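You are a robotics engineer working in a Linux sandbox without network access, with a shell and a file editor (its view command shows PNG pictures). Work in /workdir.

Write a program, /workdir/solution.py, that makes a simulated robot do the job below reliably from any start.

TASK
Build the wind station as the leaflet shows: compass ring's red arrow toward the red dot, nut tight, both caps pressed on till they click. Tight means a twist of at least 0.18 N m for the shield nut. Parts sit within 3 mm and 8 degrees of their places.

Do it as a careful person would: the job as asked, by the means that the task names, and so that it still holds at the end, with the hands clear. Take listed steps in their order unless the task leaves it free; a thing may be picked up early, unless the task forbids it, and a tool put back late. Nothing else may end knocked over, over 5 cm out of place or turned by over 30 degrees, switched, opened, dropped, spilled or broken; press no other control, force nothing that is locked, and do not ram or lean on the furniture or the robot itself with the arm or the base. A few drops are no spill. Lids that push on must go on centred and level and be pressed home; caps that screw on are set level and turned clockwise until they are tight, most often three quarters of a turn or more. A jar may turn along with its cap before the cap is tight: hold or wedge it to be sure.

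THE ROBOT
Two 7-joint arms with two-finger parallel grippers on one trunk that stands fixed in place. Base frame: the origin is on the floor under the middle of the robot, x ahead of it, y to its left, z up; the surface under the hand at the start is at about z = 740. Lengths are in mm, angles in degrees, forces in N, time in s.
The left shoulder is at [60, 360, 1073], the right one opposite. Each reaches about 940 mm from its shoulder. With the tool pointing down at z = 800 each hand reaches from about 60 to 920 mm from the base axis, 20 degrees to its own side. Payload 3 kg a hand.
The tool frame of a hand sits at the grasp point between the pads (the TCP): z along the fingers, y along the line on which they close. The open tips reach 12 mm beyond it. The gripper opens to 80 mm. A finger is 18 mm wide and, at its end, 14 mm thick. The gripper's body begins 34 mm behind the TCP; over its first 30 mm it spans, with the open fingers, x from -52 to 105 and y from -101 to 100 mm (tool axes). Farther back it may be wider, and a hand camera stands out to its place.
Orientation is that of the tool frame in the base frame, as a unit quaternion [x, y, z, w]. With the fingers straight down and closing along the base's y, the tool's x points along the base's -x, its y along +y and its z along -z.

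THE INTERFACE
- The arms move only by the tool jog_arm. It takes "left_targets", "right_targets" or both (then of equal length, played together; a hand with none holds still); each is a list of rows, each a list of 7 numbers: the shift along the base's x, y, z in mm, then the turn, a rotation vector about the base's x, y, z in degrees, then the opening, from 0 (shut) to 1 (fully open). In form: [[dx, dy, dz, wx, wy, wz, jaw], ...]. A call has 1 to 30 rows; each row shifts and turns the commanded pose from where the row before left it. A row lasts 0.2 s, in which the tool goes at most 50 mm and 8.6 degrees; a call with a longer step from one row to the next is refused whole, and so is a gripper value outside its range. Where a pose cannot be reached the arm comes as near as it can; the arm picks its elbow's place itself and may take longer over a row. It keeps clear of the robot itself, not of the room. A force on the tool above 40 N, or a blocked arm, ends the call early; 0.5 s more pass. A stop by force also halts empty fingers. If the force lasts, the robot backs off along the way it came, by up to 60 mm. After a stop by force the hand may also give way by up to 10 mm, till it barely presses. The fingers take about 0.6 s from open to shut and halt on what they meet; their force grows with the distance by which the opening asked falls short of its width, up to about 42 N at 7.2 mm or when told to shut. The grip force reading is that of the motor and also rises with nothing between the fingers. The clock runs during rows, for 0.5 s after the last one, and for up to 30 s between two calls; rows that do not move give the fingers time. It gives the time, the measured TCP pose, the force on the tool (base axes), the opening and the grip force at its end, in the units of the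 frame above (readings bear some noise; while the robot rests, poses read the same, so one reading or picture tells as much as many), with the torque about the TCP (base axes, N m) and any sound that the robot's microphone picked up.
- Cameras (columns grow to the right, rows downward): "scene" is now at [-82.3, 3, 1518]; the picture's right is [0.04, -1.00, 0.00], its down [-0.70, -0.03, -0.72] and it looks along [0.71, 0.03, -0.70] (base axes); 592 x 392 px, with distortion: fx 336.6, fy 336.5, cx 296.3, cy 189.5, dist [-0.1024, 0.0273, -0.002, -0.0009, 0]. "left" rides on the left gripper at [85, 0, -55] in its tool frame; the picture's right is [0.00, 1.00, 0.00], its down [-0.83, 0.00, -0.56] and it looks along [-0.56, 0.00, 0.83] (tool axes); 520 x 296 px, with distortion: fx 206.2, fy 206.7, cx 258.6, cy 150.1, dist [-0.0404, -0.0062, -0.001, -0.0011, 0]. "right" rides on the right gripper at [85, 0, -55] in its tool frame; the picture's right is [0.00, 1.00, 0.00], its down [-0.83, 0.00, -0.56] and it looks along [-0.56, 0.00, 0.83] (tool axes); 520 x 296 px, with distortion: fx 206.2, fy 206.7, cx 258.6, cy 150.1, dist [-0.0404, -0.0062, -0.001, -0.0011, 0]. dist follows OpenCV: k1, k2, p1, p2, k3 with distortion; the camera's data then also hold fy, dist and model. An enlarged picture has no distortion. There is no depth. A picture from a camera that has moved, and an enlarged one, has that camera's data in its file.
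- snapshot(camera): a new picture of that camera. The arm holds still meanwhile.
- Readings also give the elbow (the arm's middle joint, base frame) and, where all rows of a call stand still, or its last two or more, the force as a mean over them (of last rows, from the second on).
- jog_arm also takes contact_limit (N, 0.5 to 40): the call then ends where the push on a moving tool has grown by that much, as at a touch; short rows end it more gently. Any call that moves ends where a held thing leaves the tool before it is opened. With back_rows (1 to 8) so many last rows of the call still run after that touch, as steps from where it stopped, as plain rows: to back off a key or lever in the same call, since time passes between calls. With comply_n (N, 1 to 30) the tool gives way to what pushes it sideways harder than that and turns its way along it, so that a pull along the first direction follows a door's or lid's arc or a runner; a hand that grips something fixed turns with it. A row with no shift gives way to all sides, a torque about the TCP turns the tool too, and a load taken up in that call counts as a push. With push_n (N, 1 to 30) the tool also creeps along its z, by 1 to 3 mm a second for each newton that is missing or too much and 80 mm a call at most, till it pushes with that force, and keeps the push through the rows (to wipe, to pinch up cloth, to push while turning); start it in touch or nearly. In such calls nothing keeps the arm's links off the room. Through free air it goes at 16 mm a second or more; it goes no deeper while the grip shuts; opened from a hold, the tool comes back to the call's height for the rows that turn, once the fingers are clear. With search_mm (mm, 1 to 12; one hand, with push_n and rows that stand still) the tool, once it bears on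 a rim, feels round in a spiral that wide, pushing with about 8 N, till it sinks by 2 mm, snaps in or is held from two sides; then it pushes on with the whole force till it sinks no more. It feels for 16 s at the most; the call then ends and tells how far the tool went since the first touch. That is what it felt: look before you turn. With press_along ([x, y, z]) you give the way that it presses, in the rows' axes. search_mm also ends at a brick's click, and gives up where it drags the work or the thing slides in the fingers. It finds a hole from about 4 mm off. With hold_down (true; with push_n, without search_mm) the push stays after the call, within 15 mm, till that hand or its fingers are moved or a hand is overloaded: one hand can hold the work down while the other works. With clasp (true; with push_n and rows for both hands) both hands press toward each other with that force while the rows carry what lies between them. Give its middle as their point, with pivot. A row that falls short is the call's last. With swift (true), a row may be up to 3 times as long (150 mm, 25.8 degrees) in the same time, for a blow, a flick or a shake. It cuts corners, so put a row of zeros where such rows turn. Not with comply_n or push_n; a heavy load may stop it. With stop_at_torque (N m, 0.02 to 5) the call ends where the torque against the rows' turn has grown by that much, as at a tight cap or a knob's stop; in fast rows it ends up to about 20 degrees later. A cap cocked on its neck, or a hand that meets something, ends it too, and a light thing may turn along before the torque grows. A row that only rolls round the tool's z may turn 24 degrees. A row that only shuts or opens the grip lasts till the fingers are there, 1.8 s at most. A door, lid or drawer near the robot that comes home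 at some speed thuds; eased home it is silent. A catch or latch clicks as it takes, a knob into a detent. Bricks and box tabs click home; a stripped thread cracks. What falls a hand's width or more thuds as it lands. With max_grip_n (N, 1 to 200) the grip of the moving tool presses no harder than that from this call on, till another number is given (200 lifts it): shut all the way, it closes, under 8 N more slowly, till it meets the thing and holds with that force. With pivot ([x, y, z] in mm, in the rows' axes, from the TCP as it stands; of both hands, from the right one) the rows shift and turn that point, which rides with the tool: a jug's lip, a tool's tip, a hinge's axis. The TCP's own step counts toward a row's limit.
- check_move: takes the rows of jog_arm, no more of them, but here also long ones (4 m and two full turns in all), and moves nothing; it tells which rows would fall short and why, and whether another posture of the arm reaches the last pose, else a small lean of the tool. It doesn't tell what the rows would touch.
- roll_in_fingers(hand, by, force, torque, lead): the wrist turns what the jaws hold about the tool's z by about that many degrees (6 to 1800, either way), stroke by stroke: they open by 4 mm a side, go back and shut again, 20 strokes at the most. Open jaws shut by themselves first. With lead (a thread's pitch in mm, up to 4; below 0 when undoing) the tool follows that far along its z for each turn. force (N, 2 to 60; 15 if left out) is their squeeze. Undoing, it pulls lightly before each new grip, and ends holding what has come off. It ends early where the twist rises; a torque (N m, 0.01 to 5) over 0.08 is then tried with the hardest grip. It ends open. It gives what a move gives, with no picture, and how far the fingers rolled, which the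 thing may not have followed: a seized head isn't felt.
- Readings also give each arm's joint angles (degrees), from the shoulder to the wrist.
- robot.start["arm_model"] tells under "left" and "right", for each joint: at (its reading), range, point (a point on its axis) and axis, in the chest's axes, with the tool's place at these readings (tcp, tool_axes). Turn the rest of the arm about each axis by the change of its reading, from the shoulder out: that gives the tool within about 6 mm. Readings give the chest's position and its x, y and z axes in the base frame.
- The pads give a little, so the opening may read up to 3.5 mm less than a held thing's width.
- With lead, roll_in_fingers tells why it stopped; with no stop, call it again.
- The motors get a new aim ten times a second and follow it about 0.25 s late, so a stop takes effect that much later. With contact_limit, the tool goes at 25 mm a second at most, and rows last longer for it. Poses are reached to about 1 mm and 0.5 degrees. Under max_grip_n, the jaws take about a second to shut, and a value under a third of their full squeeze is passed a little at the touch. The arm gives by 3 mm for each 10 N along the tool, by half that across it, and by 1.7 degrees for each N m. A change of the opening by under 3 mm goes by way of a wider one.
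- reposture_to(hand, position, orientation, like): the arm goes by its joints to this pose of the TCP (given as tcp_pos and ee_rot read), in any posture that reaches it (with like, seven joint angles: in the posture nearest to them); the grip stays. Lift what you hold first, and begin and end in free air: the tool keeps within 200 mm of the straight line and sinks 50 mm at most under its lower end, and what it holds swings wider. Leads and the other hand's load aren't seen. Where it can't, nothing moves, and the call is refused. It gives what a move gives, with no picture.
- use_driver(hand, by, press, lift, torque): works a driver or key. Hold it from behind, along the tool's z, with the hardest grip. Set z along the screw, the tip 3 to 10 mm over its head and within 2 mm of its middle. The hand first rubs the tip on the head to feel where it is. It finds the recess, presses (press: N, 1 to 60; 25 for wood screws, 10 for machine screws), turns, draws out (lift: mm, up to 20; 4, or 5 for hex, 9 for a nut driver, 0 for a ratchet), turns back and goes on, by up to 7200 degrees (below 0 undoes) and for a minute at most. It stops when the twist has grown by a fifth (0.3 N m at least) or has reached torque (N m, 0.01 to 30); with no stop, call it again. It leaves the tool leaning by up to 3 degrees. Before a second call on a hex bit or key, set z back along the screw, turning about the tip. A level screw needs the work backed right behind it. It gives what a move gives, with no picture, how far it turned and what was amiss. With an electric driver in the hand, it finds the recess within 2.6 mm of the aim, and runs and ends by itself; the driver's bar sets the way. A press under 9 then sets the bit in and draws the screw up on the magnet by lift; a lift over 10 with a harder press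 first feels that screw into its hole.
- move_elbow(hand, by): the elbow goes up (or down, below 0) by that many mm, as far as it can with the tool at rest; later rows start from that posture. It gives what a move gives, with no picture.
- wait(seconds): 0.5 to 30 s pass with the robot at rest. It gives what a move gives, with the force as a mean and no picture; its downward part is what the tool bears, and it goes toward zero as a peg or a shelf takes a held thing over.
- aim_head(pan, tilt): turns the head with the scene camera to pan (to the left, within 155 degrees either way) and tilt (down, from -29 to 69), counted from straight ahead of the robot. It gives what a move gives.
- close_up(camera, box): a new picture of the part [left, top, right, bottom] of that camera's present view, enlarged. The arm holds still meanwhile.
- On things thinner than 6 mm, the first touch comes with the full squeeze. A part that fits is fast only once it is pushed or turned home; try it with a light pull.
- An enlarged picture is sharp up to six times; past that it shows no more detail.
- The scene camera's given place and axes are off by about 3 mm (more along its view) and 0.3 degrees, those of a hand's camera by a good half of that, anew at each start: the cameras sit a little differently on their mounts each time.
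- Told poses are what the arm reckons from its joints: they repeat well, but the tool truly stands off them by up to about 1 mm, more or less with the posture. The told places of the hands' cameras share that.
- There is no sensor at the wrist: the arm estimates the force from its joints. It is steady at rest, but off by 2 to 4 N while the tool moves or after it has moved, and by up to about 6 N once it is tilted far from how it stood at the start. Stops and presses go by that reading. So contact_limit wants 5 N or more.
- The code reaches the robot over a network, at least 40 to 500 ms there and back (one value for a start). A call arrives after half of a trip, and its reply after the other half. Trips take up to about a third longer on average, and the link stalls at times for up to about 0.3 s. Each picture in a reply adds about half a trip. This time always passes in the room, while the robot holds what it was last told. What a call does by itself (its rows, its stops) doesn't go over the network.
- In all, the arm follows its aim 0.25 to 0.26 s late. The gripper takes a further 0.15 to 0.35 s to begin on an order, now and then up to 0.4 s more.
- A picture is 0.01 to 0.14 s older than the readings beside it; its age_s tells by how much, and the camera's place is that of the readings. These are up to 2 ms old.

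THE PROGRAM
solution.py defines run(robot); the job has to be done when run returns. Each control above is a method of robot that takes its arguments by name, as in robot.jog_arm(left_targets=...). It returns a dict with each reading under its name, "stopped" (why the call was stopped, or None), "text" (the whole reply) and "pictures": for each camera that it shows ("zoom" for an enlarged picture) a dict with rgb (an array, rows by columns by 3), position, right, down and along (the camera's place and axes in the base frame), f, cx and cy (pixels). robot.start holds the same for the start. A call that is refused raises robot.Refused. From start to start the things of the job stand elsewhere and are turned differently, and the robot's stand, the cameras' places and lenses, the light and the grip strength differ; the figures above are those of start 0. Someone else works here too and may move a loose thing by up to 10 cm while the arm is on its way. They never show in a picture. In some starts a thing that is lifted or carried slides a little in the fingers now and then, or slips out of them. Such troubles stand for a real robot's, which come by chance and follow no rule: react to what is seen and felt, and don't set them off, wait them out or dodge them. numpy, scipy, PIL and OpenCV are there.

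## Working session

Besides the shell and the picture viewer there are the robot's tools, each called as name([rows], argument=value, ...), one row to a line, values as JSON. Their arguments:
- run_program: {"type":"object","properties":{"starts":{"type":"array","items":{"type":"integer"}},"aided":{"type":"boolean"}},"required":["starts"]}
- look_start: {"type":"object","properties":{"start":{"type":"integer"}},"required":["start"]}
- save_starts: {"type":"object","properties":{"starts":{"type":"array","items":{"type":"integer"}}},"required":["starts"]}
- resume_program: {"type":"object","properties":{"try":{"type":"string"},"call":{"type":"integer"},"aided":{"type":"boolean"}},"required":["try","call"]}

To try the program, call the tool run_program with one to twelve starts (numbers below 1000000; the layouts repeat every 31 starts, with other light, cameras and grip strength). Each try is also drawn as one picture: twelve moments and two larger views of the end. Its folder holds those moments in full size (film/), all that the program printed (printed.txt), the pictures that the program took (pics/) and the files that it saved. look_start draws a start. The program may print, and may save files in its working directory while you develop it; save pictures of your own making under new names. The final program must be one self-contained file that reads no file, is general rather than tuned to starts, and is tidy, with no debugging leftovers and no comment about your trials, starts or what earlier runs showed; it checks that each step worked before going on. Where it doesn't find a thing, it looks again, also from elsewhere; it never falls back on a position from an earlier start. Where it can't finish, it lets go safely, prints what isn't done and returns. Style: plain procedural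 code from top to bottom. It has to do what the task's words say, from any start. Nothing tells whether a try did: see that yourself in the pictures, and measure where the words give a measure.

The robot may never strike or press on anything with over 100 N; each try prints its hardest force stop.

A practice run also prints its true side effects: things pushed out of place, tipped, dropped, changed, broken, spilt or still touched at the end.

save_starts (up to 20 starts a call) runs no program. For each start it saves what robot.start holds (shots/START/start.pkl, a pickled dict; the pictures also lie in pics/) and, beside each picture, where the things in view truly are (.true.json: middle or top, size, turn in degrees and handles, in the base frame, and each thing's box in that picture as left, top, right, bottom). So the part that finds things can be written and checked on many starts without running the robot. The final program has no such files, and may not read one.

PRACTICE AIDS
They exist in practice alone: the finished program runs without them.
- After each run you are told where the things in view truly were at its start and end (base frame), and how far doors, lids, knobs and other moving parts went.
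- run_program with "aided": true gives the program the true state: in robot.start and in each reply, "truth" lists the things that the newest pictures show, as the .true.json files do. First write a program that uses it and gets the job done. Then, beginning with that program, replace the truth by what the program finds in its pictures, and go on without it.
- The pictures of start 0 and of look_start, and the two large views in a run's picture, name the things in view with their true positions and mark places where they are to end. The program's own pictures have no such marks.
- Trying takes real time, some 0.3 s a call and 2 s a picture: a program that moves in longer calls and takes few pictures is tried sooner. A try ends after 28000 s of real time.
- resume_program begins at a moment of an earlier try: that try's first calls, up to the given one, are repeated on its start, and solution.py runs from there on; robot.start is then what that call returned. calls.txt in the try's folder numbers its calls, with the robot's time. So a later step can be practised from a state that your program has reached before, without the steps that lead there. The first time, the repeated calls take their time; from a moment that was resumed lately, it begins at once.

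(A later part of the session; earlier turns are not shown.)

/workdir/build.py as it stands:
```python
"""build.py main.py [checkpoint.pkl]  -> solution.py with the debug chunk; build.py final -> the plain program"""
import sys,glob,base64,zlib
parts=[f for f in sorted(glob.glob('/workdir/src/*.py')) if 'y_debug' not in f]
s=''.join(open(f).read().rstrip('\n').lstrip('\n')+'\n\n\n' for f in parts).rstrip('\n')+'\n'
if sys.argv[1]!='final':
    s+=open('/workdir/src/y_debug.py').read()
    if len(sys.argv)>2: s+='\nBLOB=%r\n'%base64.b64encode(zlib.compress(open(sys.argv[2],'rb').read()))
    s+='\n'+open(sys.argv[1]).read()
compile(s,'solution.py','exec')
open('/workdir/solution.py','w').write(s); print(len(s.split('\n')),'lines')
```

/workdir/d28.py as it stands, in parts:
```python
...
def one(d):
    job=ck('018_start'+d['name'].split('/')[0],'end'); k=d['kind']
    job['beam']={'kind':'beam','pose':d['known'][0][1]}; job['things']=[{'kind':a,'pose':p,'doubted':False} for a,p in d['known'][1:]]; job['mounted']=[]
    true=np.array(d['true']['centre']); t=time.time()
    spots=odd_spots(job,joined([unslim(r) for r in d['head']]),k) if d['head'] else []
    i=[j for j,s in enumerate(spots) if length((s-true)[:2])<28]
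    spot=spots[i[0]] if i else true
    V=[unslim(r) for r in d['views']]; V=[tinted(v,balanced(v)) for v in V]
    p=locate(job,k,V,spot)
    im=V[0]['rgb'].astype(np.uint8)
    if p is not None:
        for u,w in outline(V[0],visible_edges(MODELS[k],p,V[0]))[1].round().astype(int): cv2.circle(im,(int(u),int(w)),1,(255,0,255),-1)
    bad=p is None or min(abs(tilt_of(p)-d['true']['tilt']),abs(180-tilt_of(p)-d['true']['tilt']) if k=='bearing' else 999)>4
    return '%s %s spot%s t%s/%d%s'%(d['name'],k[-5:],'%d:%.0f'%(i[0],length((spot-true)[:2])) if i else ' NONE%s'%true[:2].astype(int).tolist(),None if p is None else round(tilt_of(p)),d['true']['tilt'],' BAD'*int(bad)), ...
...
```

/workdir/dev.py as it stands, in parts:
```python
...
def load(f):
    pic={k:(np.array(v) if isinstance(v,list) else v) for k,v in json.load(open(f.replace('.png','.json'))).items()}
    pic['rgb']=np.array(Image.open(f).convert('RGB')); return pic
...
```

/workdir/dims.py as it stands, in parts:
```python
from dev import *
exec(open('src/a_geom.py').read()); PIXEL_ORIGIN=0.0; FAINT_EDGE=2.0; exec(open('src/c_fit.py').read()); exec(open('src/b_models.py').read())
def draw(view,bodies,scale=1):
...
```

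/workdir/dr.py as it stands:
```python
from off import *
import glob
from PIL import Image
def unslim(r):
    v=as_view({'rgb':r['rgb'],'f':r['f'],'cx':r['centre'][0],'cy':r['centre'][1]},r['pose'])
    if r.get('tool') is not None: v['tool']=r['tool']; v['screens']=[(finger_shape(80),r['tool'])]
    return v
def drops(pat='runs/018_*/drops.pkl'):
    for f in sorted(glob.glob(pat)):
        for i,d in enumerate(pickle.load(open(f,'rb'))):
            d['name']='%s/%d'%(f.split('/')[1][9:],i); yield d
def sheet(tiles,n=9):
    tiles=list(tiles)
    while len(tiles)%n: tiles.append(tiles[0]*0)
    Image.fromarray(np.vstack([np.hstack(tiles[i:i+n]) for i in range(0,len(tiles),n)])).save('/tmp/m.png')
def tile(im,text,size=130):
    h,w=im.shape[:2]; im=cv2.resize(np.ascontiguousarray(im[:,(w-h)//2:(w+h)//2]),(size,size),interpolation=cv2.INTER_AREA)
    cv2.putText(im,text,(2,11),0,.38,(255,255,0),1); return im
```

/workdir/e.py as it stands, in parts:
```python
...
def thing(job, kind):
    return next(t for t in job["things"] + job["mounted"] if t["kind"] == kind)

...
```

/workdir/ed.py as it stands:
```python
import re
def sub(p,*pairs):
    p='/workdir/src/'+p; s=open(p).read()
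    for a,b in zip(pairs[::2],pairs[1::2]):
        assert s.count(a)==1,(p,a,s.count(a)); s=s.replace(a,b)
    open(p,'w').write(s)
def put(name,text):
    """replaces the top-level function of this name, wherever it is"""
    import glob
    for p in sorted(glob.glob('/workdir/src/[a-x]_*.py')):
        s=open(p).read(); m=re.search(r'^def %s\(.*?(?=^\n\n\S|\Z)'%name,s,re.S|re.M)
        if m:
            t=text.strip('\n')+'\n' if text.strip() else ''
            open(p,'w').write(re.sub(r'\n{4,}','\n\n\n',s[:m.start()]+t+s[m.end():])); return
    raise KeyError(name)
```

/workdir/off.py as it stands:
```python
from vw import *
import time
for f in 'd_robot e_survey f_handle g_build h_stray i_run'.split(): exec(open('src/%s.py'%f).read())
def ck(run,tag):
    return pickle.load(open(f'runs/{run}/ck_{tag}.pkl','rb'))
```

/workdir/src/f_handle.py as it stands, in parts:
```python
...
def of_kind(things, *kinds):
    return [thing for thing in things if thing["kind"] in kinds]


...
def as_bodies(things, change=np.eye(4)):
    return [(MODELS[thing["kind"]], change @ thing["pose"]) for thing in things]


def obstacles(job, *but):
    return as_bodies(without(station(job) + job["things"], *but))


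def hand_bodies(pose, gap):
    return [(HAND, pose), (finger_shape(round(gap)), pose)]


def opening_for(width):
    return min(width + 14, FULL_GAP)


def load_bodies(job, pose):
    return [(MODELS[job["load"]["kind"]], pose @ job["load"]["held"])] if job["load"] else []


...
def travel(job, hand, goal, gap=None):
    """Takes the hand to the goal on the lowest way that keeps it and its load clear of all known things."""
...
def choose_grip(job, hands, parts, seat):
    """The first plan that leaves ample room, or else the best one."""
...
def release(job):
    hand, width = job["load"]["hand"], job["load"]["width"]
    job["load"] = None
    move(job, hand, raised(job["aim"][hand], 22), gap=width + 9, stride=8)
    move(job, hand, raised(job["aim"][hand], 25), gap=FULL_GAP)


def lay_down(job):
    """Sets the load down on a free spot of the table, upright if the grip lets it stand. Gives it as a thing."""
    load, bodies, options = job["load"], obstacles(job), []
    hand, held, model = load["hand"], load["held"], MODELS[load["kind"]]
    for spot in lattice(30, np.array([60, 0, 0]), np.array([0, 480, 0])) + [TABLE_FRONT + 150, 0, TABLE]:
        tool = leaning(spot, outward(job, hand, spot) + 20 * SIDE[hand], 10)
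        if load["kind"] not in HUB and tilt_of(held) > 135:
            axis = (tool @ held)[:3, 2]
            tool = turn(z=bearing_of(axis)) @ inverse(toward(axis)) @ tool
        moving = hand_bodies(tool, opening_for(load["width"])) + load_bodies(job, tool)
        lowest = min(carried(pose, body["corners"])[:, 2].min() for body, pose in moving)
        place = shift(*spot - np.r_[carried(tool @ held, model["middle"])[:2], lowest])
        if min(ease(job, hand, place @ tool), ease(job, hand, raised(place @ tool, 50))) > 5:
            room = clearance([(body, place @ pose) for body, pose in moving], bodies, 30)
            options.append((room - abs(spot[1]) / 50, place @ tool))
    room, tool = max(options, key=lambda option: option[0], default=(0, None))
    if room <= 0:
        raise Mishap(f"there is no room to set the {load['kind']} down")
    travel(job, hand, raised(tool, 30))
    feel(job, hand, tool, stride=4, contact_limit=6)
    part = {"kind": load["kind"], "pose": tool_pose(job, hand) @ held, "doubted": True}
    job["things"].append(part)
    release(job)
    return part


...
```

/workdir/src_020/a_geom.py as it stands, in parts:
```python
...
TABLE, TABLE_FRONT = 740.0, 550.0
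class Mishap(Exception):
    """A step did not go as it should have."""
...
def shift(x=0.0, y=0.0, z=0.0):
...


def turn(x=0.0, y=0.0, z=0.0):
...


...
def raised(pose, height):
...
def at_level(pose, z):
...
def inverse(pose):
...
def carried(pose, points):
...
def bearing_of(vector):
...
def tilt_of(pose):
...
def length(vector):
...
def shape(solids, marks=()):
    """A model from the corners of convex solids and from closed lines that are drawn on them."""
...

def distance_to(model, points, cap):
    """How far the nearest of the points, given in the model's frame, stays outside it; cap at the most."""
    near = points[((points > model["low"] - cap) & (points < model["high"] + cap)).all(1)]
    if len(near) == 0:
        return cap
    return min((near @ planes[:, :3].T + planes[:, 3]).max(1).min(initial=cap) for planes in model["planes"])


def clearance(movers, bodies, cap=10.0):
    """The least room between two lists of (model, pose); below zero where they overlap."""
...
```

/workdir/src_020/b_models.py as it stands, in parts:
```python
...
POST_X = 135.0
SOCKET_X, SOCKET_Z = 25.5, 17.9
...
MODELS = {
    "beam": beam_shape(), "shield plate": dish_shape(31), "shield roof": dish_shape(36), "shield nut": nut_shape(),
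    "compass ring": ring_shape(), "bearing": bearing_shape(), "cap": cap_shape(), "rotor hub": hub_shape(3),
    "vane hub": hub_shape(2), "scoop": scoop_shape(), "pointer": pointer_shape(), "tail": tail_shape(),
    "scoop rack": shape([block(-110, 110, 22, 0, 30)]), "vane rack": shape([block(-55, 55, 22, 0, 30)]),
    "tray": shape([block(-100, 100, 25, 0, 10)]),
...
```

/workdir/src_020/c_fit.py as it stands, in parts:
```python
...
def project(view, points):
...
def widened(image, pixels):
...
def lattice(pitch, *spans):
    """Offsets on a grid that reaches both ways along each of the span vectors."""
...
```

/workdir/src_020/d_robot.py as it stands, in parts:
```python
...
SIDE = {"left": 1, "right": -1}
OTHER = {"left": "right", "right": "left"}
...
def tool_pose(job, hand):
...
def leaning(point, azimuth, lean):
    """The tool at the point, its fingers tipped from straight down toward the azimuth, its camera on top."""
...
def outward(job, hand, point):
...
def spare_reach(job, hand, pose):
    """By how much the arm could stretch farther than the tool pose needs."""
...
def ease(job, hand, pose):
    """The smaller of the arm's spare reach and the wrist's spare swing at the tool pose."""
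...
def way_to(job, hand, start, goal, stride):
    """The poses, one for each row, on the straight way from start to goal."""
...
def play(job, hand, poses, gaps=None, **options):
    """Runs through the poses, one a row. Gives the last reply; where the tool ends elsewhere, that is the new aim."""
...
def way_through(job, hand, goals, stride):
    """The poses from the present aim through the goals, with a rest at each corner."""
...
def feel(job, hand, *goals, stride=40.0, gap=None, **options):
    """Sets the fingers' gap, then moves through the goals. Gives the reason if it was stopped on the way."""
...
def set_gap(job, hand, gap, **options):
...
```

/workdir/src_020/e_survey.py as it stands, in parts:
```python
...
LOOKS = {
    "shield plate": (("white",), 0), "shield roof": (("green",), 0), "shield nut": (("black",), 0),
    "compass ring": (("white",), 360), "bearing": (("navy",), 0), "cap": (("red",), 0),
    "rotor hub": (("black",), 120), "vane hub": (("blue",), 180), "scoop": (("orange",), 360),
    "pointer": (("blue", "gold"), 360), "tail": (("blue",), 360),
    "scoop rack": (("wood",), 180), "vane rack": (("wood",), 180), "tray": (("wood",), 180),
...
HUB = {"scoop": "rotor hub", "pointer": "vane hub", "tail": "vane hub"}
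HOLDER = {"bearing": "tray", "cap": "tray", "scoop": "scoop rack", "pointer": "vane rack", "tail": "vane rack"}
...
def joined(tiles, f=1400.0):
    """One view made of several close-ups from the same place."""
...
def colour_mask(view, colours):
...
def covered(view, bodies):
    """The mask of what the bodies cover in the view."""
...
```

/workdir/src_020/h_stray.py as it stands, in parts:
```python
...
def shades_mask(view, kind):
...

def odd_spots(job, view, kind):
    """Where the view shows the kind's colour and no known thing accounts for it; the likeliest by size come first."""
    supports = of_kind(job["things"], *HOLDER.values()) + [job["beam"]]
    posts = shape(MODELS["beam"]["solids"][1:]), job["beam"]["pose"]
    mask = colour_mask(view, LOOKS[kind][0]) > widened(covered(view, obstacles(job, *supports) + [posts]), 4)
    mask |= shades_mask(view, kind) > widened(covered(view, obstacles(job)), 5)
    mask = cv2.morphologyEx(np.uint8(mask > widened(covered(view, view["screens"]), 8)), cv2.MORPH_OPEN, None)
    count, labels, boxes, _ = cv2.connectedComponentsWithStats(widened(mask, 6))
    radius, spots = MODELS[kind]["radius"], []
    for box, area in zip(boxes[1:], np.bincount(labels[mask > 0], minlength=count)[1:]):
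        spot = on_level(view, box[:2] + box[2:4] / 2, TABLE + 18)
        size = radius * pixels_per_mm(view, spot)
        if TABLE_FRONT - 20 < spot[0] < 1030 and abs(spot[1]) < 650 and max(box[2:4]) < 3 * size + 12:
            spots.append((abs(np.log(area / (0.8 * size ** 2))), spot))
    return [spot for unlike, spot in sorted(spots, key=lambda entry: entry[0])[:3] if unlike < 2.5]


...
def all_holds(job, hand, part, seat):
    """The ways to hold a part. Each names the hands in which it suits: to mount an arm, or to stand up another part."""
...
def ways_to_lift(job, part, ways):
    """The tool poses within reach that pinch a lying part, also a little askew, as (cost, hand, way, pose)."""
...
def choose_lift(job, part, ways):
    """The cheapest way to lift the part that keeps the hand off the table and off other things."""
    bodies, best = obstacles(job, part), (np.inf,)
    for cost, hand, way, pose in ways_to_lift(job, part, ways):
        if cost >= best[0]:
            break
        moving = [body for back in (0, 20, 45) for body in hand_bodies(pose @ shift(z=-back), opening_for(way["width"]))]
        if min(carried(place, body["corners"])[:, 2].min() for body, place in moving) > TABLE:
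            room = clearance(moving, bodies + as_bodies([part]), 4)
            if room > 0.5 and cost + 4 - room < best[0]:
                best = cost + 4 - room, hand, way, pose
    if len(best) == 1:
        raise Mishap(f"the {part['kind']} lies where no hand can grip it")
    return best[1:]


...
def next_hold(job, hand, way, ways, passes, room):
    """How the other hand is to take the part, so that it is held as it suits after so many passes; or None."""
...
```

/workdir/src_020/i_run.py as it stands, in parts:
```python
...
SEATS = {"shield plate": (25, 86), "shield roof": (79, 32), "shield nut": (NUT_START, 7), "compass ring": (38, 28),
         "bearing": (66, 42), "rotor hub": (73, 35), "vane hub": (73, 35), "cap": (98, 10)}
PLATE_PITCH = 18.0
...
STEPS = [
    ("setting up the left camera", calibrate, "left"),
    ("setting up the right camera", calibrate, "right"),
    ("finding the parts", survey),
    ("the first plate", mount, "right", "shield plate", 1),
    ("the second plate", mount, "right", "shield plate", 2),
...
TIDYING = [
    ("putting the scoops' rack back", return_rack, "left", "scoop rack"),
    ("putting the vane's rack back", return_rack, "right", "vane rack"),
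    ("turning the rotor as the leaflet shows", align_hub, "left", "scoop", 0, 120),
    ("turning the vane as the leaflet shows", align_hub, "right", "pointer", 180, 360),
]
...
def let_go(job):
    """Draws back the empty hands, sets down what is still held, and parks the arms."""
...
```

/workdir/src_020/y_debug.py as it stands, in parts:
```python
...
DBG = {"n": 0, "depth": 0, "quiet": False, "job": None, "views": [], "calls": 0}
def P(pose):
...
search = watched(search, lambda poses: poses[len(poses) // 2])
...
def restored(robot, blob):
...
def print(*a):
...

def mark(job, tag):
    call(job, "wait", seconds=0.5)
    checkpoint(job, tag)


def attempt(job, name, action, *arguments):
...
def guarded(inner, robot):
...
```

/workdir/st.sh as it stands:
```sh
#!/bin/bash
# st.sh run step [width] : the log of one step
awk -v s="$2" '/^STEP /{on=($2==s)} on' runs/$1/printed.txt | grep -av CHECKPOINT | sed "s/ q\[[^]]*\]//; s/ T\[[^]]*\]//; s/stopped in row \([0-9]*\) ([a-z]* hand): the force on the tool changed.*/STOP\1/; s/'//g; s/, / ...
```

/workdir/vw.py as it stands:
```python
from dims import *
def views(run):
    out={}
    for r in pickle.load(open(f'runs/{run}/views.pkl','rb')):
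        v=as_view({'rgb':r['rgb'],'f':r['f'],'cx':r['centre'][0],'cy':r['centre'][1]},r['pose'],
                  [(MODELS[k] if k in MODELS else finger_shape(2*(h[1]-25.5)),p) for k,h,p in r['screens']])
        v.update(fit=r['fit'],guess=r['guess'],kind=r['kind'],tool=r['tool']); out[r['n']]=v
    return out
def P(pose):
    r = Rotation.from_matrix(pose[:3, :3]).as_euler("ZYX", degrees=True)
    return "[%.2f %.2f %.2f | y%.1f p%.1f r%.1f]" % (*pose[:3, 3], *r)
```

View /tmp/m.png

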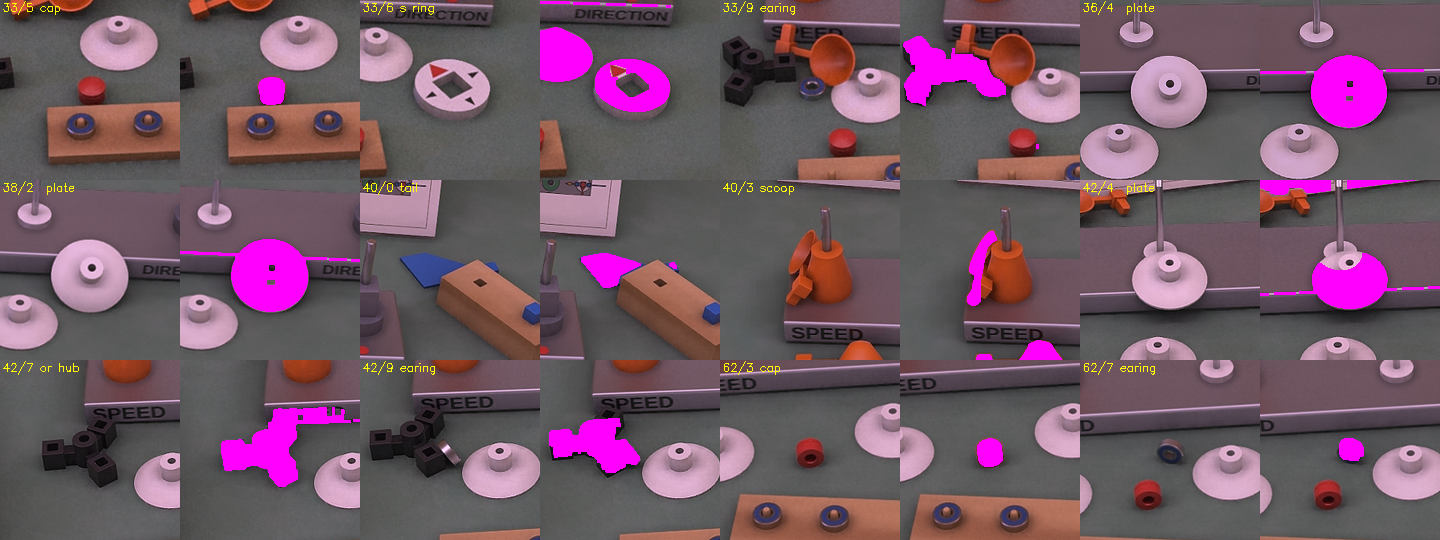

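```bash
cd /workdir && python3 - <<'EOF'
from ed import *
put('odd_spots','''
def odd_spots(job, view, kind):
    """Where the view shows a patch of the kind's colour and size that no known thing accounts for; likeliest first."""
    supports = of_kind(job["things"], *HOLDER.values()) + [job["beam"]]
    posts = shape(MODELS["beam"]["solids"][1:]), job["beam"]["pose"]
    own = colour_mask(view, LOOKS[kind][0]) > widened(covered(view, obstacles(job, *supports) + [posts]), 4)
    shaded = shades_mask(view, kind) > widened(covered(view, obstacles(job)), 5)
    odd = np.float32(np.maximum(own, 0.5 * shaded) * (1 - widened(covered(view, view["screens"]), 8)))
    ground = np.mgrid[TABLE_FRONT - 20:1030:2, -650:650:2, TABLE + 14:TABLE + 15][..., 0].transpose(1, 2, 0)
    plan, radius = cv2.remap(odd, np.float32(project(view, ground)), None, cv2.INTER_LINEAR), MODELS[kind]["radius"]
    bumps, spots = cv2.GaussianBlur(plan, (0, 0), radius / 4) - cv2.GaussianBlur(plan, (0, 0), radius / 1.5), []
    while len(spots) < 3 and bumps.max() > 0.07:
        spots.append(ground.reshape(-1, 3)[bumps.argmax()])
        bumps[length(ground - spots[-1]) < radius + 20] = 0
    return spots
''')
EOF
cat > d29.py <<'EOF'
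from dr import *
import sys
L={n:(k,p) for n,k,p,_ in pickle.load(open('located.pkl','rb'))}
out=[]
for d in sorted(drops(),key=lambda d:d['kind']):
    if not d['true']: continue
    s,i=d['name'].split('/')
    job=ck('018_start'+s,'end'); kind=d['kind']
    job['beam']={'kind':'beam','pose':d['known'][0][1]}; job['things']=[{'kind':a,'pose':p,'doubted':False} for a,p in d['known'][1:]]; job['mounted']=[]
    job['things']+=[{'kind':L[n][0],'pose':L[n][1]} for n in ['%s/%d'%(s,j) for j in range(int(i))] if n in L and L[n][1] is not None]
    true=np.array(d['true']['centre']); p=L[d['name']][1]
    if p is not None: true=carried(p,MODELS[kind]['middle'])
    view=joined([unslim(r) for r in d['head']])
    spots=odd_spots(job,view,kind); e=[length((s-true)[:2]) for s in spots]
    out.append('%s %s %s'%(d['name'],kind[-5:],'%d/%d:%.0f'%(np.argmin(e),len(e),min(e)) if e and min(e)<28 else 'NONE')+''.join(' (%d,%d)'%tuple(s[:2]) for s in spots[:np.argmin(e) if e and min(e)<28 else 3]))
print('; '.join(out))
EOF
time python3 d29.py
```

```text
33/9 aring 0/3:8; 36/9 aring 0/3:8; 38/7 aring 0/3:9; 40/7 aring 0/3:18; 42/9 aring NONE (796,300) (906,78) (904,20); 62/7 aring 0/3:4; 33/5 cap 0/3:6; 36/5 cap 0/2:3; 38/3 cap 0/2:14; 40/4 cap 0/2:12; 42/5 cap 0/2:7; 62/3 cap 0/2:6; 33/6  ring 0/2:12; 36/6  ring 0/1:9; 38/4  ring 0/1:14; 42/6  ring 0/1:11; 62/4  ring 0/1:5; 33/2 inter 0/1:10; 36/2 inter 1/2:14 (956,-136); 38/1 inter 0/1:26; 40/2 inter 0/1:26; 42/2 inter 0/1:20; 33/7 r hub 0/3:7; 36/7 r hub 0/3:6; 38/5 r hub 0/3:10; 40/5 r hub 0/3:7; 42/7 r hub 0/3:3; 62/5 r hub 0/3:3; 33/1 scoop 0/1:13; 33/3 scoop 0/2:7; 36/1 scoop 0/1:9; 36/3 scoop 0/1:2; 38/0 scoop 0/2:14; 40/1 scoop 0/1:3; 40/3 scoop NONE (886,136); 42/1 scoop 0/1:18; 42/3 scoop 0/1:7; 62/0 scoop 0/1:21; 62/1 scoop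 0/2:20; 33/4 plate 0/3:11; 36/4 plate 0/3:12; 38/2 plate 0/3:9; 42/4 plate 0/3:7; 62/2 plate 0/3:15; 33/10  roof 0/1:14; 36/10  roof 0/1:16; 38/8  roof 0/1:11; 40/8  roof 0/2:22; 42/10  roof 0/2:18; 62/8  roof 0/1:16; 33/0 tail 0/1:16; 36/0 tail 0/1:11; 40/0 tail 0/1:24; 42/0 tail 0/1:10; 33/8 e hub 0/1:2; 36/8 e hub 0/1:6; 38/6 e hub 0/1:6; 40/6 e hub 0/1:12; 42/8 e hub 0/2:2; 62/6 e hub 0/1:7
real	0m16.712s
user	0m17.041s
sys	0m1.120s
```

```bash
cd /workdir && cat > d30.py <<'EOF'
import os; os.environ['OMP_NUM_THREADS']='1'; os.environ['OPENBLAS_NUM_THREADS']='1'
from off import *
import sys,multiprocessing as mp
def state(name,kind,pose,known):
    job=ck('018_start'+name.split('/')[0],'end'); B=known[0][1]
    job.update(beam={'kind':'beam','pose':B},mounted=[],spent=[],lifted=kind,offered=None,load=None)
    gone=set()
    for _,action,*a in STEPS:
        if action is not mount: continue
        hand,k,n=(a+[1])[:3]; post=0 if k.startswith('shield') else -POST_X*SIDE[hand]
        if k in HUB:
            axis=carried(B,[post,0,73]); seat=shift(*axis)@turn(z=outward(job,hand,axis)+12*SIDE[hand])@shift(SOCKET_X,0,SOCKET_Z)
        else: seat=B@shift(post,0,SEATS[k][0]+PLATE_PITCH*(n-1)*(k=='shield plate'))@turn(z=-90)
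        if k==kind: break
        if k not in HUB: job['mounted'].append({'kind':k,'pose':seat})
        gone.add(k)
    part={'kind':kind,'pose':pose,'doubted':True}
    job['things']=[{'kind':a,'pose':p,'doubted':False} for a,p in known[1:] if a not in gone]+[part]
    return job,hand,part,seat
def one(a):
    name,kind,pose,known=a; job,hand,part,seat=state(*a); t=time.time()
    o='%s %s %s t%.0f: '%(name,kind[-6:],pose[:3,3].astype(int).tolist(),tilt_of(pose))
    if tilt_of(pose)<7 and choose_grip(job,list(SIDE),[part],seat)['merit']>=1: return None
    ways=all_holds(job,hand,part,seat)
    try: h,way,goal=choose_lift(job,part,ways)
    except Mishap as e: return o+'NO LIFT (%d options) %.0fs'%(len(ways_to_lift(job,part,ways)),time.time()-t)
    o+='%s w%.0f lean%.0f'%(h[0],way['width'],180-tilt_of(goal))
    way=dict(way,grip=inverse(pose)@goal)
    for _ in range(3):
        if h in way['suits']: break
        for passes,room in itertools.product((1,2) if kind in HUB else (1,),(6,1.5)):
            other=next_hold(job,h,way,ways,passes,room)
            if other: break
        else: return o+' NO PASS %.0fs'%(time.time()-t)
        h,way=OTHER[h],other; o+=' > %s w%.0f r%.0f'%(h[0],way['width'],room)
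    return o+' %.0fs'%(time.time()-t)
if __name__=='__main__':
    D=[a for a in pickle.load(open('located.pkl','rb')) if a[2] is not None and (len(sys.argv)<2 or any(x in a[1] or x==a[0] for x in sys.argv[1:]))]
    for r in mp.Pool(2).imap(one,D,1):
        if r: print(r,flush=True)
EOF
time timeout 560 python3 d30.py
```

```text
33/9 earing [727, 94, 746] t180: l w22 lean0 > r w22 r2 3s
36/9 earing [773, 83, 746] t177: l w22 lean48 > r w22 r2 5s
38/7 earing [758, 109, 741] t9: l w22 lean6 4s
42/9 earing [727, 109, 748] t67: l w22 lean10 NO PASS 2s
62/7 earing [753, 10, 747] t91: l w22 lean16 NO PASS 2s
42/5 cap [689, 10, 755] t179: l w21 lean1 > r w21 r2 3s
62/3 cap [695, 29, 749] t90: l w21 lean4 NO PASS 3s
33/2 ointer [766, -320, 745] t91: r w24 lean1 > l w12 r6 > r w13 r6 4s
36/2 ointer [962, -230, 751] t179: NO LIFT (0 options) 3s
38/1 ointer [835, -235, 745] t90: NO LIFT (653 options) 4s
40/2 ointer [878, -229, 754] t19: NO LIFT (499 options) 4s
42/2 ointer [884, -243, 751] t180: r w8 lean30 > l w12 r6 > r w13 r6 2s
33/3 scoop [751, 290, 777] t86: l w8 lean17 > r w42 r6 > l w13 r6 8s
36/1 scoop [686, 252, 747] t93: r w42 lean22 > l w13 r6 3s
36/3 scoop [770, 185, 746] t91: l w24 lean42 > r w42 r6 > l w13 r6 4s
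38/0 scoop [826, 207, 747] t88: l w24 lean2 > r w42 r6 > l w13 r6 4s
40/1 scoop [748, 119, 749] t108: r w8 lean27 > l w13 r2 3s
40/3 scoop [810, 128, 777] t35: l w42 lean42 > r w42 r6 > l w13 r6 4s
42/1 scoop [889, 158, 747] t77: NO LIFT (75 options) 4s
42/3 scoop [928, 2, 748] t90: NO LIFT (0 options) 4s
62/0 scoop [815, 131, 776] t36: NO LIFT (159 options) 3s
62/1 scoop [793, 169, 747] t93: l w42 lean12 > r w42 r6 > l w13 r6 10s
36/4  plate [771, -53, 754] t30: r w19 lean1 4s
38/2  plate [770, -75, 755] t30: r w19 lean0 4s
42/4  plate [797, -34, 765] t10: r w19 lean10 5s
38/8 d roof [762, -207, 755] t27: r w19 lean4 5s
40/8 d roof [763, -135, 753] t24: r w19 lean6 4s
42/10 d roof [773, -138, 756] t30: r w19 lean2 4s
33/0 tail [885, -190, 746] t91: NO LIFT (113 options) 1s
36/0 tail [907, -177, 747] t90: NO LIFT (31 options) 1s
40/0 tail [920, -291, 746] t88: NO LIFT (155 options) 2s
42/0 tail [840, -310, 747] t90: r w24 lean4 > l w3 r6 > r w13 r6 2s
36/8 ne hub [669, -277, 748] t90: r w18 lean0 > l w19 r2 2s
38/6 ne hub [709, -194, 748] t90: r w18 lean0 > l w19 r2 2s
62/6 ne hub [753, -204, 749] t90: r w18 lean0 > l w19 r2 2s
real	1m4.474s
user	2m3.208s
sys	0m0.217s
```

```bash
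cd /workdir && for f in runs/0{09,10,11,12,13,14,15,16,17,18,20}_*/printed.txt; do [ -f $f ] && awk -v f=$f '/^PLAN/{p=$0; n=0} /jog/{n++; if($0~/held thing left/){print substr(f,6,12), substr(p,1,48), "call",n, "|", $1,$4,$5,$6, substr($0,index($0,"stopped"),22), "prev", t}; t=$1" "$4$5$6}' $f; done; ls runs | wc -l; ls runs | cut -c1-3 | uniq -c | tr '\n' ' '
```

```text
017_start2/p PLAN right bearing 7.4 [626.43 19.60 765.02 | y- call 5 | 476.3 [629.2, 19.8, 791.4] stopped in row 2 (righ prev 475.4 [629.2,19.8,791.3]
017_start35/ PLAN right compass ring 6.9 [645.23 -198.54 756. call 5 | 699.0 [665.7, -196.4, 808.9] stopped in row 7 (righ prev 697.1 [642.9,-196.9,782.4]
017_start5/p PLAN right vane hub 7.4 [645.11 -320.93 765.15 | call 6 | 720.2 [750.8, -214.8, 864.7] stopped in row 12 (rig prev 716.8 [647.5,-319.8,790.4]
018_start40/ PLAN right compass ring [614.78 -192.04 756.25 | call 3 | 284.9 [615.5, -192.0, 782.7] stopped in row 5 (righ prev 282.2 [615.0,-192.2,756.6]
020_start65/ PLAN left rotor hub [636.51 112.61 756.40 | y79. call 4 | 687.6 [636.4, 112.8, 782.1] stopped in row 1 (left prev 686.4 [636.4,112.3,782.6]
53
      1 002       1 003       1 004       1 005       1 007       6 008       1 009       1 010       1 011       1 012       2 013       4 014       8 015       1 016      12 017       6 018       1 019       4 020 
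```

```bash
cd /workdir && cat > d31.py <<'EOF'
from d30 import *
from PIL import Image
def plan(bodies,c,S=1.2,N=360):
    im=np.full((N,N,3),255,np.uint8)
    for (m,p),col in bodies:
        for s in m['solids']:
            q=carried(p,s); px=np.c_[N/2-(q[:,1]-c[1])*S,N/2-(q[:,0]-c[0])*S]
            cv2.polylines(im,[cv2.convexHull(px.round().astype(np.int32))],True,col,1)
    return im
if __name__=='__main__':
  T=[]
  for a in pickle.load(open('located.pkl','rb')):
    if a[0] not in sys.argv[1:]: continue
    job,hand,part,seat=state(*a); ways=all_holds(job,hand,part,seat); best=(-99,None,None)
    bodies=obstacles(job,part)
    for cost,h,way,pose in ways_to_lift(job,part,ways):
        mv=hand_bodies(pose,opening_for(way['width']))
        r=min(clearance(mv,bodies+as_bodies([part]),4),min(carried(pl,b['corners'])[:,2].min() for b,pl in mv)-TABLE)
        if r>best[0]: best=r,mv,180-tilt_of(pose)
    im=plan([(b,(0,0,0)) for b in bodies]+[(b,(255,0,0)) for b in as_bodies([part])]+[(b,(0,0,255)) for b in best[1] or []],part['pose'][:2,3]-[30,0])
    cv2.putText(im,'%s %s %.1f lean %s'%(a[0],a[1],best[0],best[2] and round(best[2])),(2,12),0,.45,(0,128,0),1); T.append(im)
  while len(T)%5: T.append(T[0]*0)
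  Image.fromarray(np.vstack([np.hstack(T[i:i+5]) for i in range(0,len(T),5)])).save('/tmp/m.png')
  for lean in (0,20,34,45,55,65):
    print(lean,[next(r for r in range(600,1100,2) if spare_reach(job,'right',leaning([60+r,-360,752],0,lean)@turn(z=roll))<9) for roll in (0,90,180)])
EOF
python3 d31.py 36/2 38/1 40/2 42/1 42/3 62/0 33/0 36/0 40/0
```

```text
0 [790, 790, 790]
20 [848, 848, 848]
34 [872, 872, 872]
45 [880, 880, 880]
55 [876, 876, 876]
65 [864, 864, 864]
```

View /tmp/m.png

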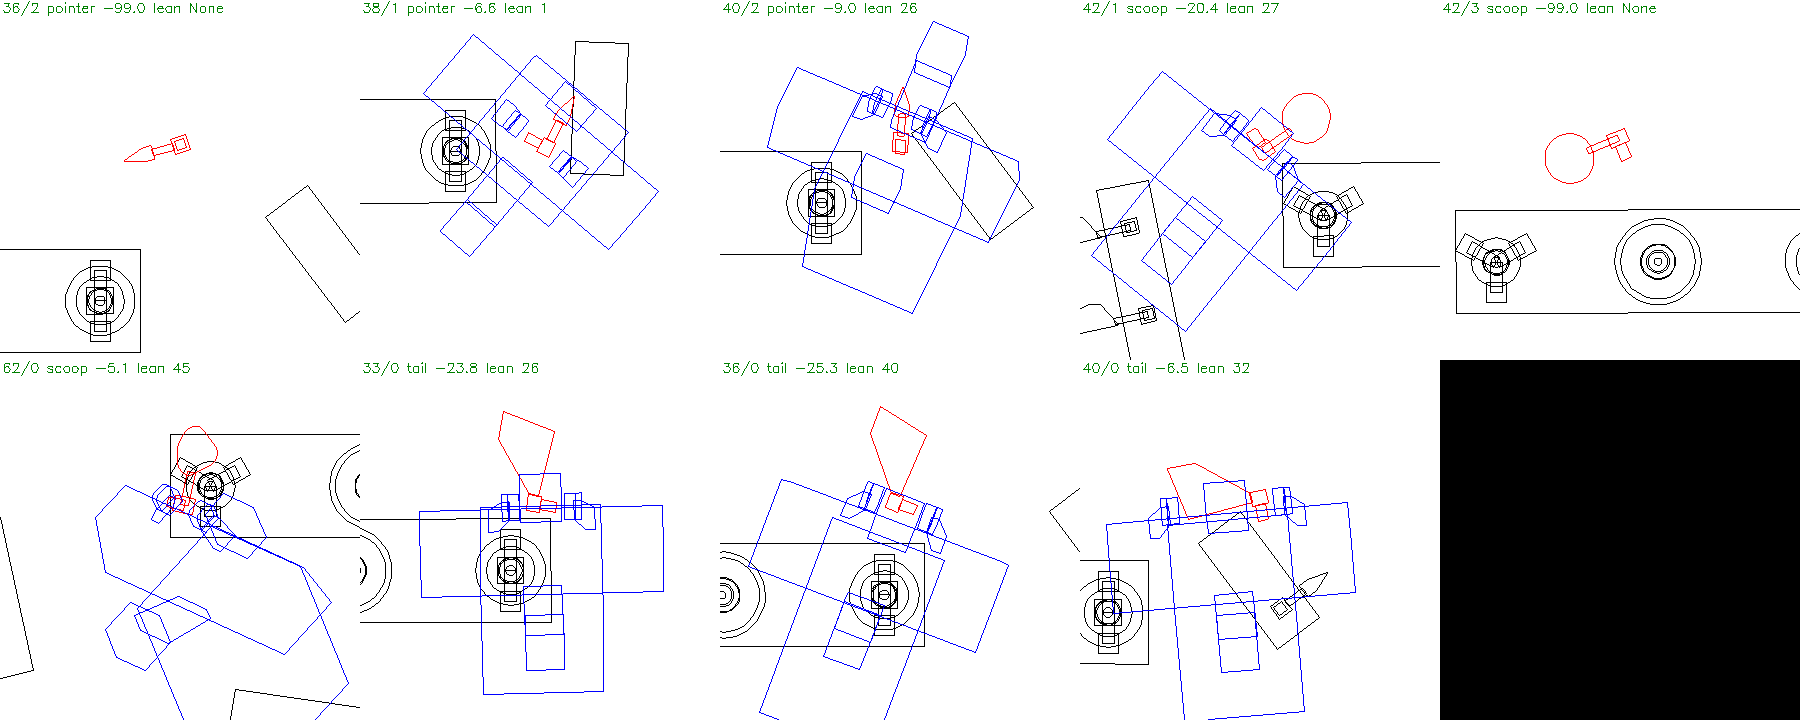

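```bash
cd /workdir && python3 - <<'EOF'
from ed import *
put('lay_down','''
def lay_down(job):
    """Sets the load down on a free spot of the table, as near to upright as the grip allows. Gives it as a thing."""
    load, bodies, options = job["load"], obstacles(job), []
    hand, held, model = load["hand"], load["held"], MODELS[load["kind"]]
    can_stand = load["kind"] not in HUB and tilt_of(held) > 70
    lean, roll = (min(180 - tilt_of(held), 48), -bearing_of(held[:3, 2])) if can_stand else (10, 0)
    spots = lattice(40, np.array([40, 0, 0]), np.array([0, 480, 0])) + [TABLE_FRONT + 130, 0, TABLE]
    for spot, aside in itertools.product(spots, (20, -20, 55)):
        tool = leaning(spot, outward(job, hand, spot) + aside * SIDE[hand], lean) @ turn(z=roll)
        moving = hand_bodies(tool, opening_for(load["width"])) + load_bodies(job, tool)
        place = shift(*spot - np.r_[carried(tool @ held, model["middle"])[:2], lowest(moving)])
        if min(ease(job, hand, place @ tool), ease(job, hand, raised(place @ tool, 50))) > 5:
            room = clearance([(body, place @ pose) for body, pose in moving], bodies, 30)
            options.append((room - abs(spot[1]) / 50, place @ tool))
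    room, tool = max(options, key=lambda option: option[0], default=(0, None))
    if room <= 0:
        raise Mishap(f"there is no room to set the {load['kind']} down")
    travel(job, hand, raised(tool, 30))
    feel(job, hand, tool, stride=4, contact_limit=6)
    part = {"kind": load["kind"], "pose": tool_pose(job, hand) @ held, "doubted": True}
    job["things"].append(part)
    release(job)
    return part
''')
sub('a_geom.py','''def distance_to(''','''def lowest(bodies):
    return min(carried(pose, model["corners"])[:, 2].min() for model, pose in bodies)


def distance_to(''')
sub('h_stray.py','''if min(carried(place, body["corners"])[:, 2].min() for body, place in moving) > TABLE:''','if lowest(moving) > TABLE:')
sub('y_debug.py','''def mark(job, tag):''','''plain_hand_over, plain_lay = hand_over, lay_down


def hand_over(job, ways):
    mark(job, "h%d" % DBG["n"])
    print("HANDOVER", job["load"]["kind"], job["load"]["hand"], P(job["load"]["held"]))
    return plain_hand_over(job, ways)


def lay_down(job):
    r = plain_lay(job)
    print("LAID", r["kind"], P(r["pose"]))
    return r


def mark(job, tag):''')
EOF
cat > inj.py <<'EOF'
# development only: lets go of a part on the way, to practise the recovery
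real_line_up, real_move = line_up, move
INJ = {"left": {}, "rng": None}
def line_up(job, seat, top, hub):
    global move
    if INJ["left"].get(DBG["step"], 0) > 0:
        INJ["left"][DBG["step"]] -= 1
        rng = INJ["rng"]
        def dropping(job, hand, *goals, gap=None):
            global move
            move = real_move
            poses = way_through(job, hand, goals, 40)
            k = int(len(poses) * 0.75 * rng.random() ** 2)
            poses = poses[:k + 1]
            if not hub and rng.random() < INJ.get("tumble", 0):
                p = at_level(poses[-1], TABLE + 150)
                poses += [p] + way_to(job, hand, p, leaning(p[:3, 3], outward(job, hand, p[:3, 3]), 0) @ turn(y=rng.uniform(-5, 5)), 40)
                poses += [poses[-1] @ turn(y=-a) for a in range(8, 50, 8)]
            w = min(job["load"]["width"] + 16, 80)
            play(job, hand, poses + poses[-1:] * 3, [0] * len(poses) + [w] * 3)
            set_gap(job, hand, w)
            set_gap(job, hand, 0)
            raise Mishap("INJ")
        move = dropping
    return real_line_up(job, seat, top, hub)
def resumed(robot, first, last=99):
    job = restored(robot, BLOB)
    DBG["step"] = first - 1
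    for step in (STEPS + TIDYING)[first - 1:last]:
        attempt(job, *step)
    let_go(job)
EOF
cat > callno.py <<'EOF'
import sys,re
run,tag=sys.argv[1:3]
c=re.search(r'CHECKPOINT %s clock (\S+)'%tag,open(f'runs/{run}/printed.txt').read())[1]
print(c,[l[:80] for l in open(f'runs/{run}/calls.txt') if 'wait' in l and any(abs(float(x)-float(c))<1.3 for x in re.findall(r'\d+\.\d+',l)[:1])])
EOF
python3 callno.py 020_start63 17; head -3 runs/020_start63/calls.txt | cut -c1-150
(cat inj.py; cat <<'EOF'
def run(robot):
    INJ.update(left={17: 1}, rng=np.random.default_rng(3))
    guarded(lambda r: resumed(r, 17, 17), robot)
EOF
) > e4.py; python3 build.py e4.py runs/020_start63/ck_17.pkl
```

```text
706.1 ['320 706.1 s wait\n']
1 1.1 s wait
2 6.5 s jog_arm
3 6.8 s close_up
2081 lines
```

resume_program(try="020_start63", call=320, aided=true)

```text
start 63: the program ran to its end; ended at 841 s after 58 calls; force stops 0; side effects: none; picture: runs/021_start63/film.png
truly, at the start (base frame, mm): spindle bearing middle [596.0, 71.0, 753.0], turned -85.0 degrees; spindle bearing middle [600.0, 21.0, 753.0], turned -85.0 degrees; rotor hub middle [613.0, 168.0, 752.0], turned -85.0 degrees; wind scoop middle [665.0, 311.0, 775.0], turned 83.0 degrees; wind scoop middle [740.0, 302.0, 775.0], turned 83.0 degrees; wind scoop middle [814.0, 292.0, 775.0], turned 83.0 degrees; compass ring middle [629.0, -180.0, 745.0], turned -53.0 degrees; vane hub middle [773.0, -390.0, 752.0], turned -59.0 degrees; vane tail middle [928.0, -333.0, 785.0], turned -59.0 degrees; vane pointer middle [870.0, -353.0, 768.0], turned -59.0 degrees; shield plate middle [731.0, 72.0, 751.0], turned -84.0 degrees; shield plate middle [731.0, -24.0, 751.0], turned -81.0 degrees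; shield plate middle [736.0, -115.0, 751.0], turned -90.0 degrees; shield roof middle [690.0, -293.0, 751.0], turned -91.0 degrees; spindle cap middle [604.0, -28.0, 758.0], turned -85.0 degrees; spindle cap middle [609.0, -78.0, 758.0], turned -85.0 degrees
truly, at the end (base frame, mm): spindle bearing middle [829.0, 103.0, 809.0], turned -72.0 degrees; spindle bearing middle [829.0, -167.0, 809.0], turned -130.0 degrees; rotor hub middle [827.0, 99.0, 825.0], turned -125.0 degrees; wind scoop middle [666.0, 311.0, 775.0], turned 83.0 degrees; wind scoop middle [740.0, 302.0, 775.0], turned 83.0 degrees; wind scoop middle [886.0, 92.0, 834.0], turned -5.0 degrees; compass ring middle [829.0, -167.0, 783.0], turned 90.0 degrees; vane hub middle [830.0, -167.0, 825.0], turned 15.0 degrees; vane tail middle [928.0, -333.0, 785.0], turned -59.0 degrees; vane pointer middle [870.0, -353.0, 768.0], turned -59.0 degrees; shield plate middle [829.0, -32.0, 812.0], turned -98.0 degrees; shield plate middle [830.0, -32.0, 794.0], turned -81.0 degrees; shield plate middle [830.0, -32.0, 776.0], turned -90.0 degrees; shield roof middle [829.0, -32.0, 830.0], turned -76.0 degrees; spindle cap middle [830.0, 103.0, 846.0], turned -70.0 degrees; spindle cap middle [829.0, -167.0, 846.0], turned -40.0 degrees
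4]  
  840.6 l wai [479.9, 499.7, 980.3] F[0.5, 0.3, 0.4] T[-0.09, 0.04, -0.03] w80.1 g0 q[7, -12, -25, 145, -6, 46, -124] {'seconds': 0.5} 
CHECKPOINT end clock 840.6
























































































































































































































































































































































































































































































































































































































































































































































































































































































































































































































































































































































































































































































































































































































































































































































































































































































































































































































































































































































































































































































































































































































































































































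



































































 TROUBLES [(17, 'INJ')] step 17
```

```bash
cd /workdir; ./st.sh 021_start63 17 170 | sed -n '/Trouble/,$p' | cut -c1-150 | head -90; cat mont.py
```

```text
Trouble with the first scoop: INJ
741.6 l wai [803.7,261.2,812.3] F[0.5,0.8,-0.1] w0.0 g22 {seconds: 0.5} 
744.6 l [803.7,261.3,930.3] F[0.6,0.5,-0.8] w14.1 g0 {max_grip_n: 200} 
747.5 l [480.1,499.8,979.8] F[1.4,0.3,0.4] w14.1 g0  
756.0 l [758.6,102.5,909.8] F[0.8,0.1,-0.7] w80.1 g0  
FIT 3 rotor hub 0.82 [829.69 102.72 813.10 | y-126.2 p0.0 r0.0] d=[-0.1,0.2,0.0,0.0,0.0,-0.0] none
762.5 l [480.2,500.4,980.2] F[1.0,0.6,0.6] w80.1 g0  
766.8 r [760.2,-167.0,910.4] F[-1.1,-1.7,-1.2] w79.9 g0  
FIT 4 vane hub 0.81 [829.86 -166.79 813.10 | y-165.0 p0.0 r0.0] d=[-0.2,-0.3,0.0,0.0,0.0,-0.1] none
STOCK 5 2 [(tray,[602.0,-4.0],0.0),(scoop rack,[729.0,270.0],0.0)]
STOCK 6 1 [(vane rack,[882.0,-318.0],0.0)]
STOCK 7 5 [(tail,[908.0,-303.0],0.0),(scoop,[804.0,261.0],0.0),(scoop,[655.0,280.0],0.0),(scoop,[729.0,270.0],0.0),(pointer,[857.0,-333.0],0.0)]
SPOTS scoop [[832.0,310.0]]
784.8 r [480.1,-500.7,980.6] F[-0.6,-0.5,-0.9] w79.9 g0  
788.0 l [722.2,317.1,909.8] F[-0.2,0.8,-0.5] w80.1 g0  
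790.2 l [809.1,422.3,910.5] F[1.3,1.0,-1.1] w80.1 g0  
792.9 l [795.0,202.6,910.1] F[-0.1,0.2,-0.4] w80.1 g0  
LOCATE scoop [832.0,310.0,754.0] ([804.67 262.65 771.00 | y82.4 p3.2 r2.6],4)
FIT 8 scoop 0.00 [804.67 262.65 771.00 | y82.4 p3.2 r2.6] d=[-27.3,-47.4,17.0,-0.1,4.5,82.3] none
FIT 9 scoop 0.00 [804.67 262.65 771.00 | y82.4 p3.2 r2.6] d=[-27.3,-47.4,17.0,-0.1,4.5,82.3] none
FIT 10 scoop 0.00 [804.67 262.65 771.00 | y82.4 p3.2 r2.6] d=[-27.3,-47.4,17.0,-0.1,4.5,82.3] none
805.4 l [804.6,261.4,837.4] F[0.8,0.2,-0.8] w80.1 g0  
FIT 11 scoop 0.75 [803.88 262.37 771.14 | y82.5 p3.2 r2.6] d=[-0.8,-0.3,0.1,0.0,0.0,0.0] none
PLAN left scoop [803.75 261.36 787.13 | y82.5 p-21.0 r180.0] w 12.8 grip [-1.90 0.73 15.89 | y1.2 p-24.2 r177.1]
809.7 l [804.1,261.8,786.9] F[0.7,1.1,0.3] w27.3 g0 {cl9} 
811.1 l [804.1,261.7,786.9] F[0.5,1.0,0.1] w12.1 g29  
812.9 l [803.9,261.1,813.1] F[1.3,0.3,-1.1] w12.1 g30  
817.3 l [831.1,69.9,888.4] F[0.8,0.6,-0.3] w12.1 g29  
FIT 12 rotor hub 0.85 [829.61 102.95 813.10 | y-126.2 p0.0 r0.0] d=[-0.1,0.2,0.0,0.0,0.0,-0.0] none
820.5 l [853.6,100.8,873.2] F[0.4,-0.4,0.4] w12.1 g29  
FIT 13 scoop 0.59 [-5.60 -0.47 14.73 | y-0.4 p-23.8 r-177.1] d=[-0.5,-0.1,-0.2,-0.0,0.7,-0.2] none
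FIT 14 scoop 0.73 [-5.23 -0.24 14.39 | y-0.7 p-22.8 r-177.7] d=[-0.1,0.1,-0.5,-0.5,1.6,-0.8] none
822.3 l [854.1,100.4,872.8] F[0.6,0.3,-0.3] w12.1 g28  
FIT 15 scoop 0.79 [-5.26 -0.14 14.58 | y-0.8 p-22.8 r-177.7] d=[-0.0,0.1,0.2,-0.0,-0.0,-0.1] none
FIT 16 scoop 0.79 [-5.51 -0.09 14.97 | y-0.6 p-23.0 r-178.3] d=[-0.3,0.2,0.6,-0.5,-0.2,-0.1] none
GOAL [854.19 100.67 846.48 | y-6.2 p-22.8 r177.8]
824.6 l [854.5,100.9,861.8] F[1.7,-0.6,0.2] w12.1 g29 {cl9} 
827.2 l [854.4,101.0,847.1] F[0.7,0.0,2.0] w12.1 g29 {cl8} 
PART [0.3,0.3,0.6,-0.1,-0.3,-0.3]
829.8 l [854.2,101.2,869.0] F[1.0,-0.9,-0.9] w22.2 g0  
831.8 l [854.4,100.8,893.7] F[1.0,-0.4,0.7] w80.1 g0  
FIT 17 scoop 0.81 [855.64 100.88 831.54 | y-5.1 p0.9 r1.0] d=[0.7,0.7,-1.5,1.1,0.8,1.2] none
SITS scoop True [0.7,0.7,0.5,1.1,0.8,1.2]
FIT 18 rotor hub 0.76 [828.75 103.26 813.10 | y-125.1 p0.0 r0.0] d=[-0.9,0.3,0.0,0.0,0.0,1.1] none
835.7 l [854.1,101.1,930.5] F[1.2,0.4,-1.0] w80.1 g0 {max_grip_n: 200} 
839.3 l [479.4,499.9,980.3] F[0.8,0.2,0.8] w80.1 g0  
840.6 l wai [479.9,499.7,980.3] F[0.5,0.3,0.4] w80.1 g0 {seconds: 0.5} 











































import sys
from PIL import Image, ImageDraw
def mont(files, cols, out='/tmp/m.png', scale=1.0, label=True):
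    ims=[Image.open(f).convert('RGB') for f in files]
    if scale!=1: ims=[i.resize((int(i.width*scale),int(i.height*scale)),Image.LANCZOS) for i in ims]
    w=max(i.width for i in ims);h=max(i.height for i in ims)
    rows=(len(ims)+cols-1)//cols
    W=Image.new('RGB',(w*cols,h*rows))
    for k,i in enumerate(ims):
        if label: ImageDraw.Draw(i).text((2,2),files[k].split('/')[-1],fill=(255,255,0))
        W.paste(i,(w*(k%cols),h*(k//cols)))
    W.save(out)
if __name__=='__main__':
    mont(sys.argv[3:],int(sys.argv[1]),scale=float(sys.argv[2]))
```

```bash
cd /workdir && sed -i 's/k = int(len(poses) \* 0.75 \* rng.random() \*\* 2)/k = max(int(len(poses) * 0.75 * rng.random() ** 2), INJ.get("least", 0))/' inj.py && sed -i 's/| grep -av CHECKPOINT/| grep -av "CHECKPOINT\\|^ *$"/' st.sh && (cat inj.py; cat <<'EOF'
def run(robot):
    INJ.update(left={17: 1}, rng=np.random.default_rng(3), least=4)
    guarded(lambda r: resumed(r, 17, 17), robot)
EOF
) > e4.py; python3 build.py e4.py runs/020_start63/ck_17.pkl
```

```text
2081 lines
```

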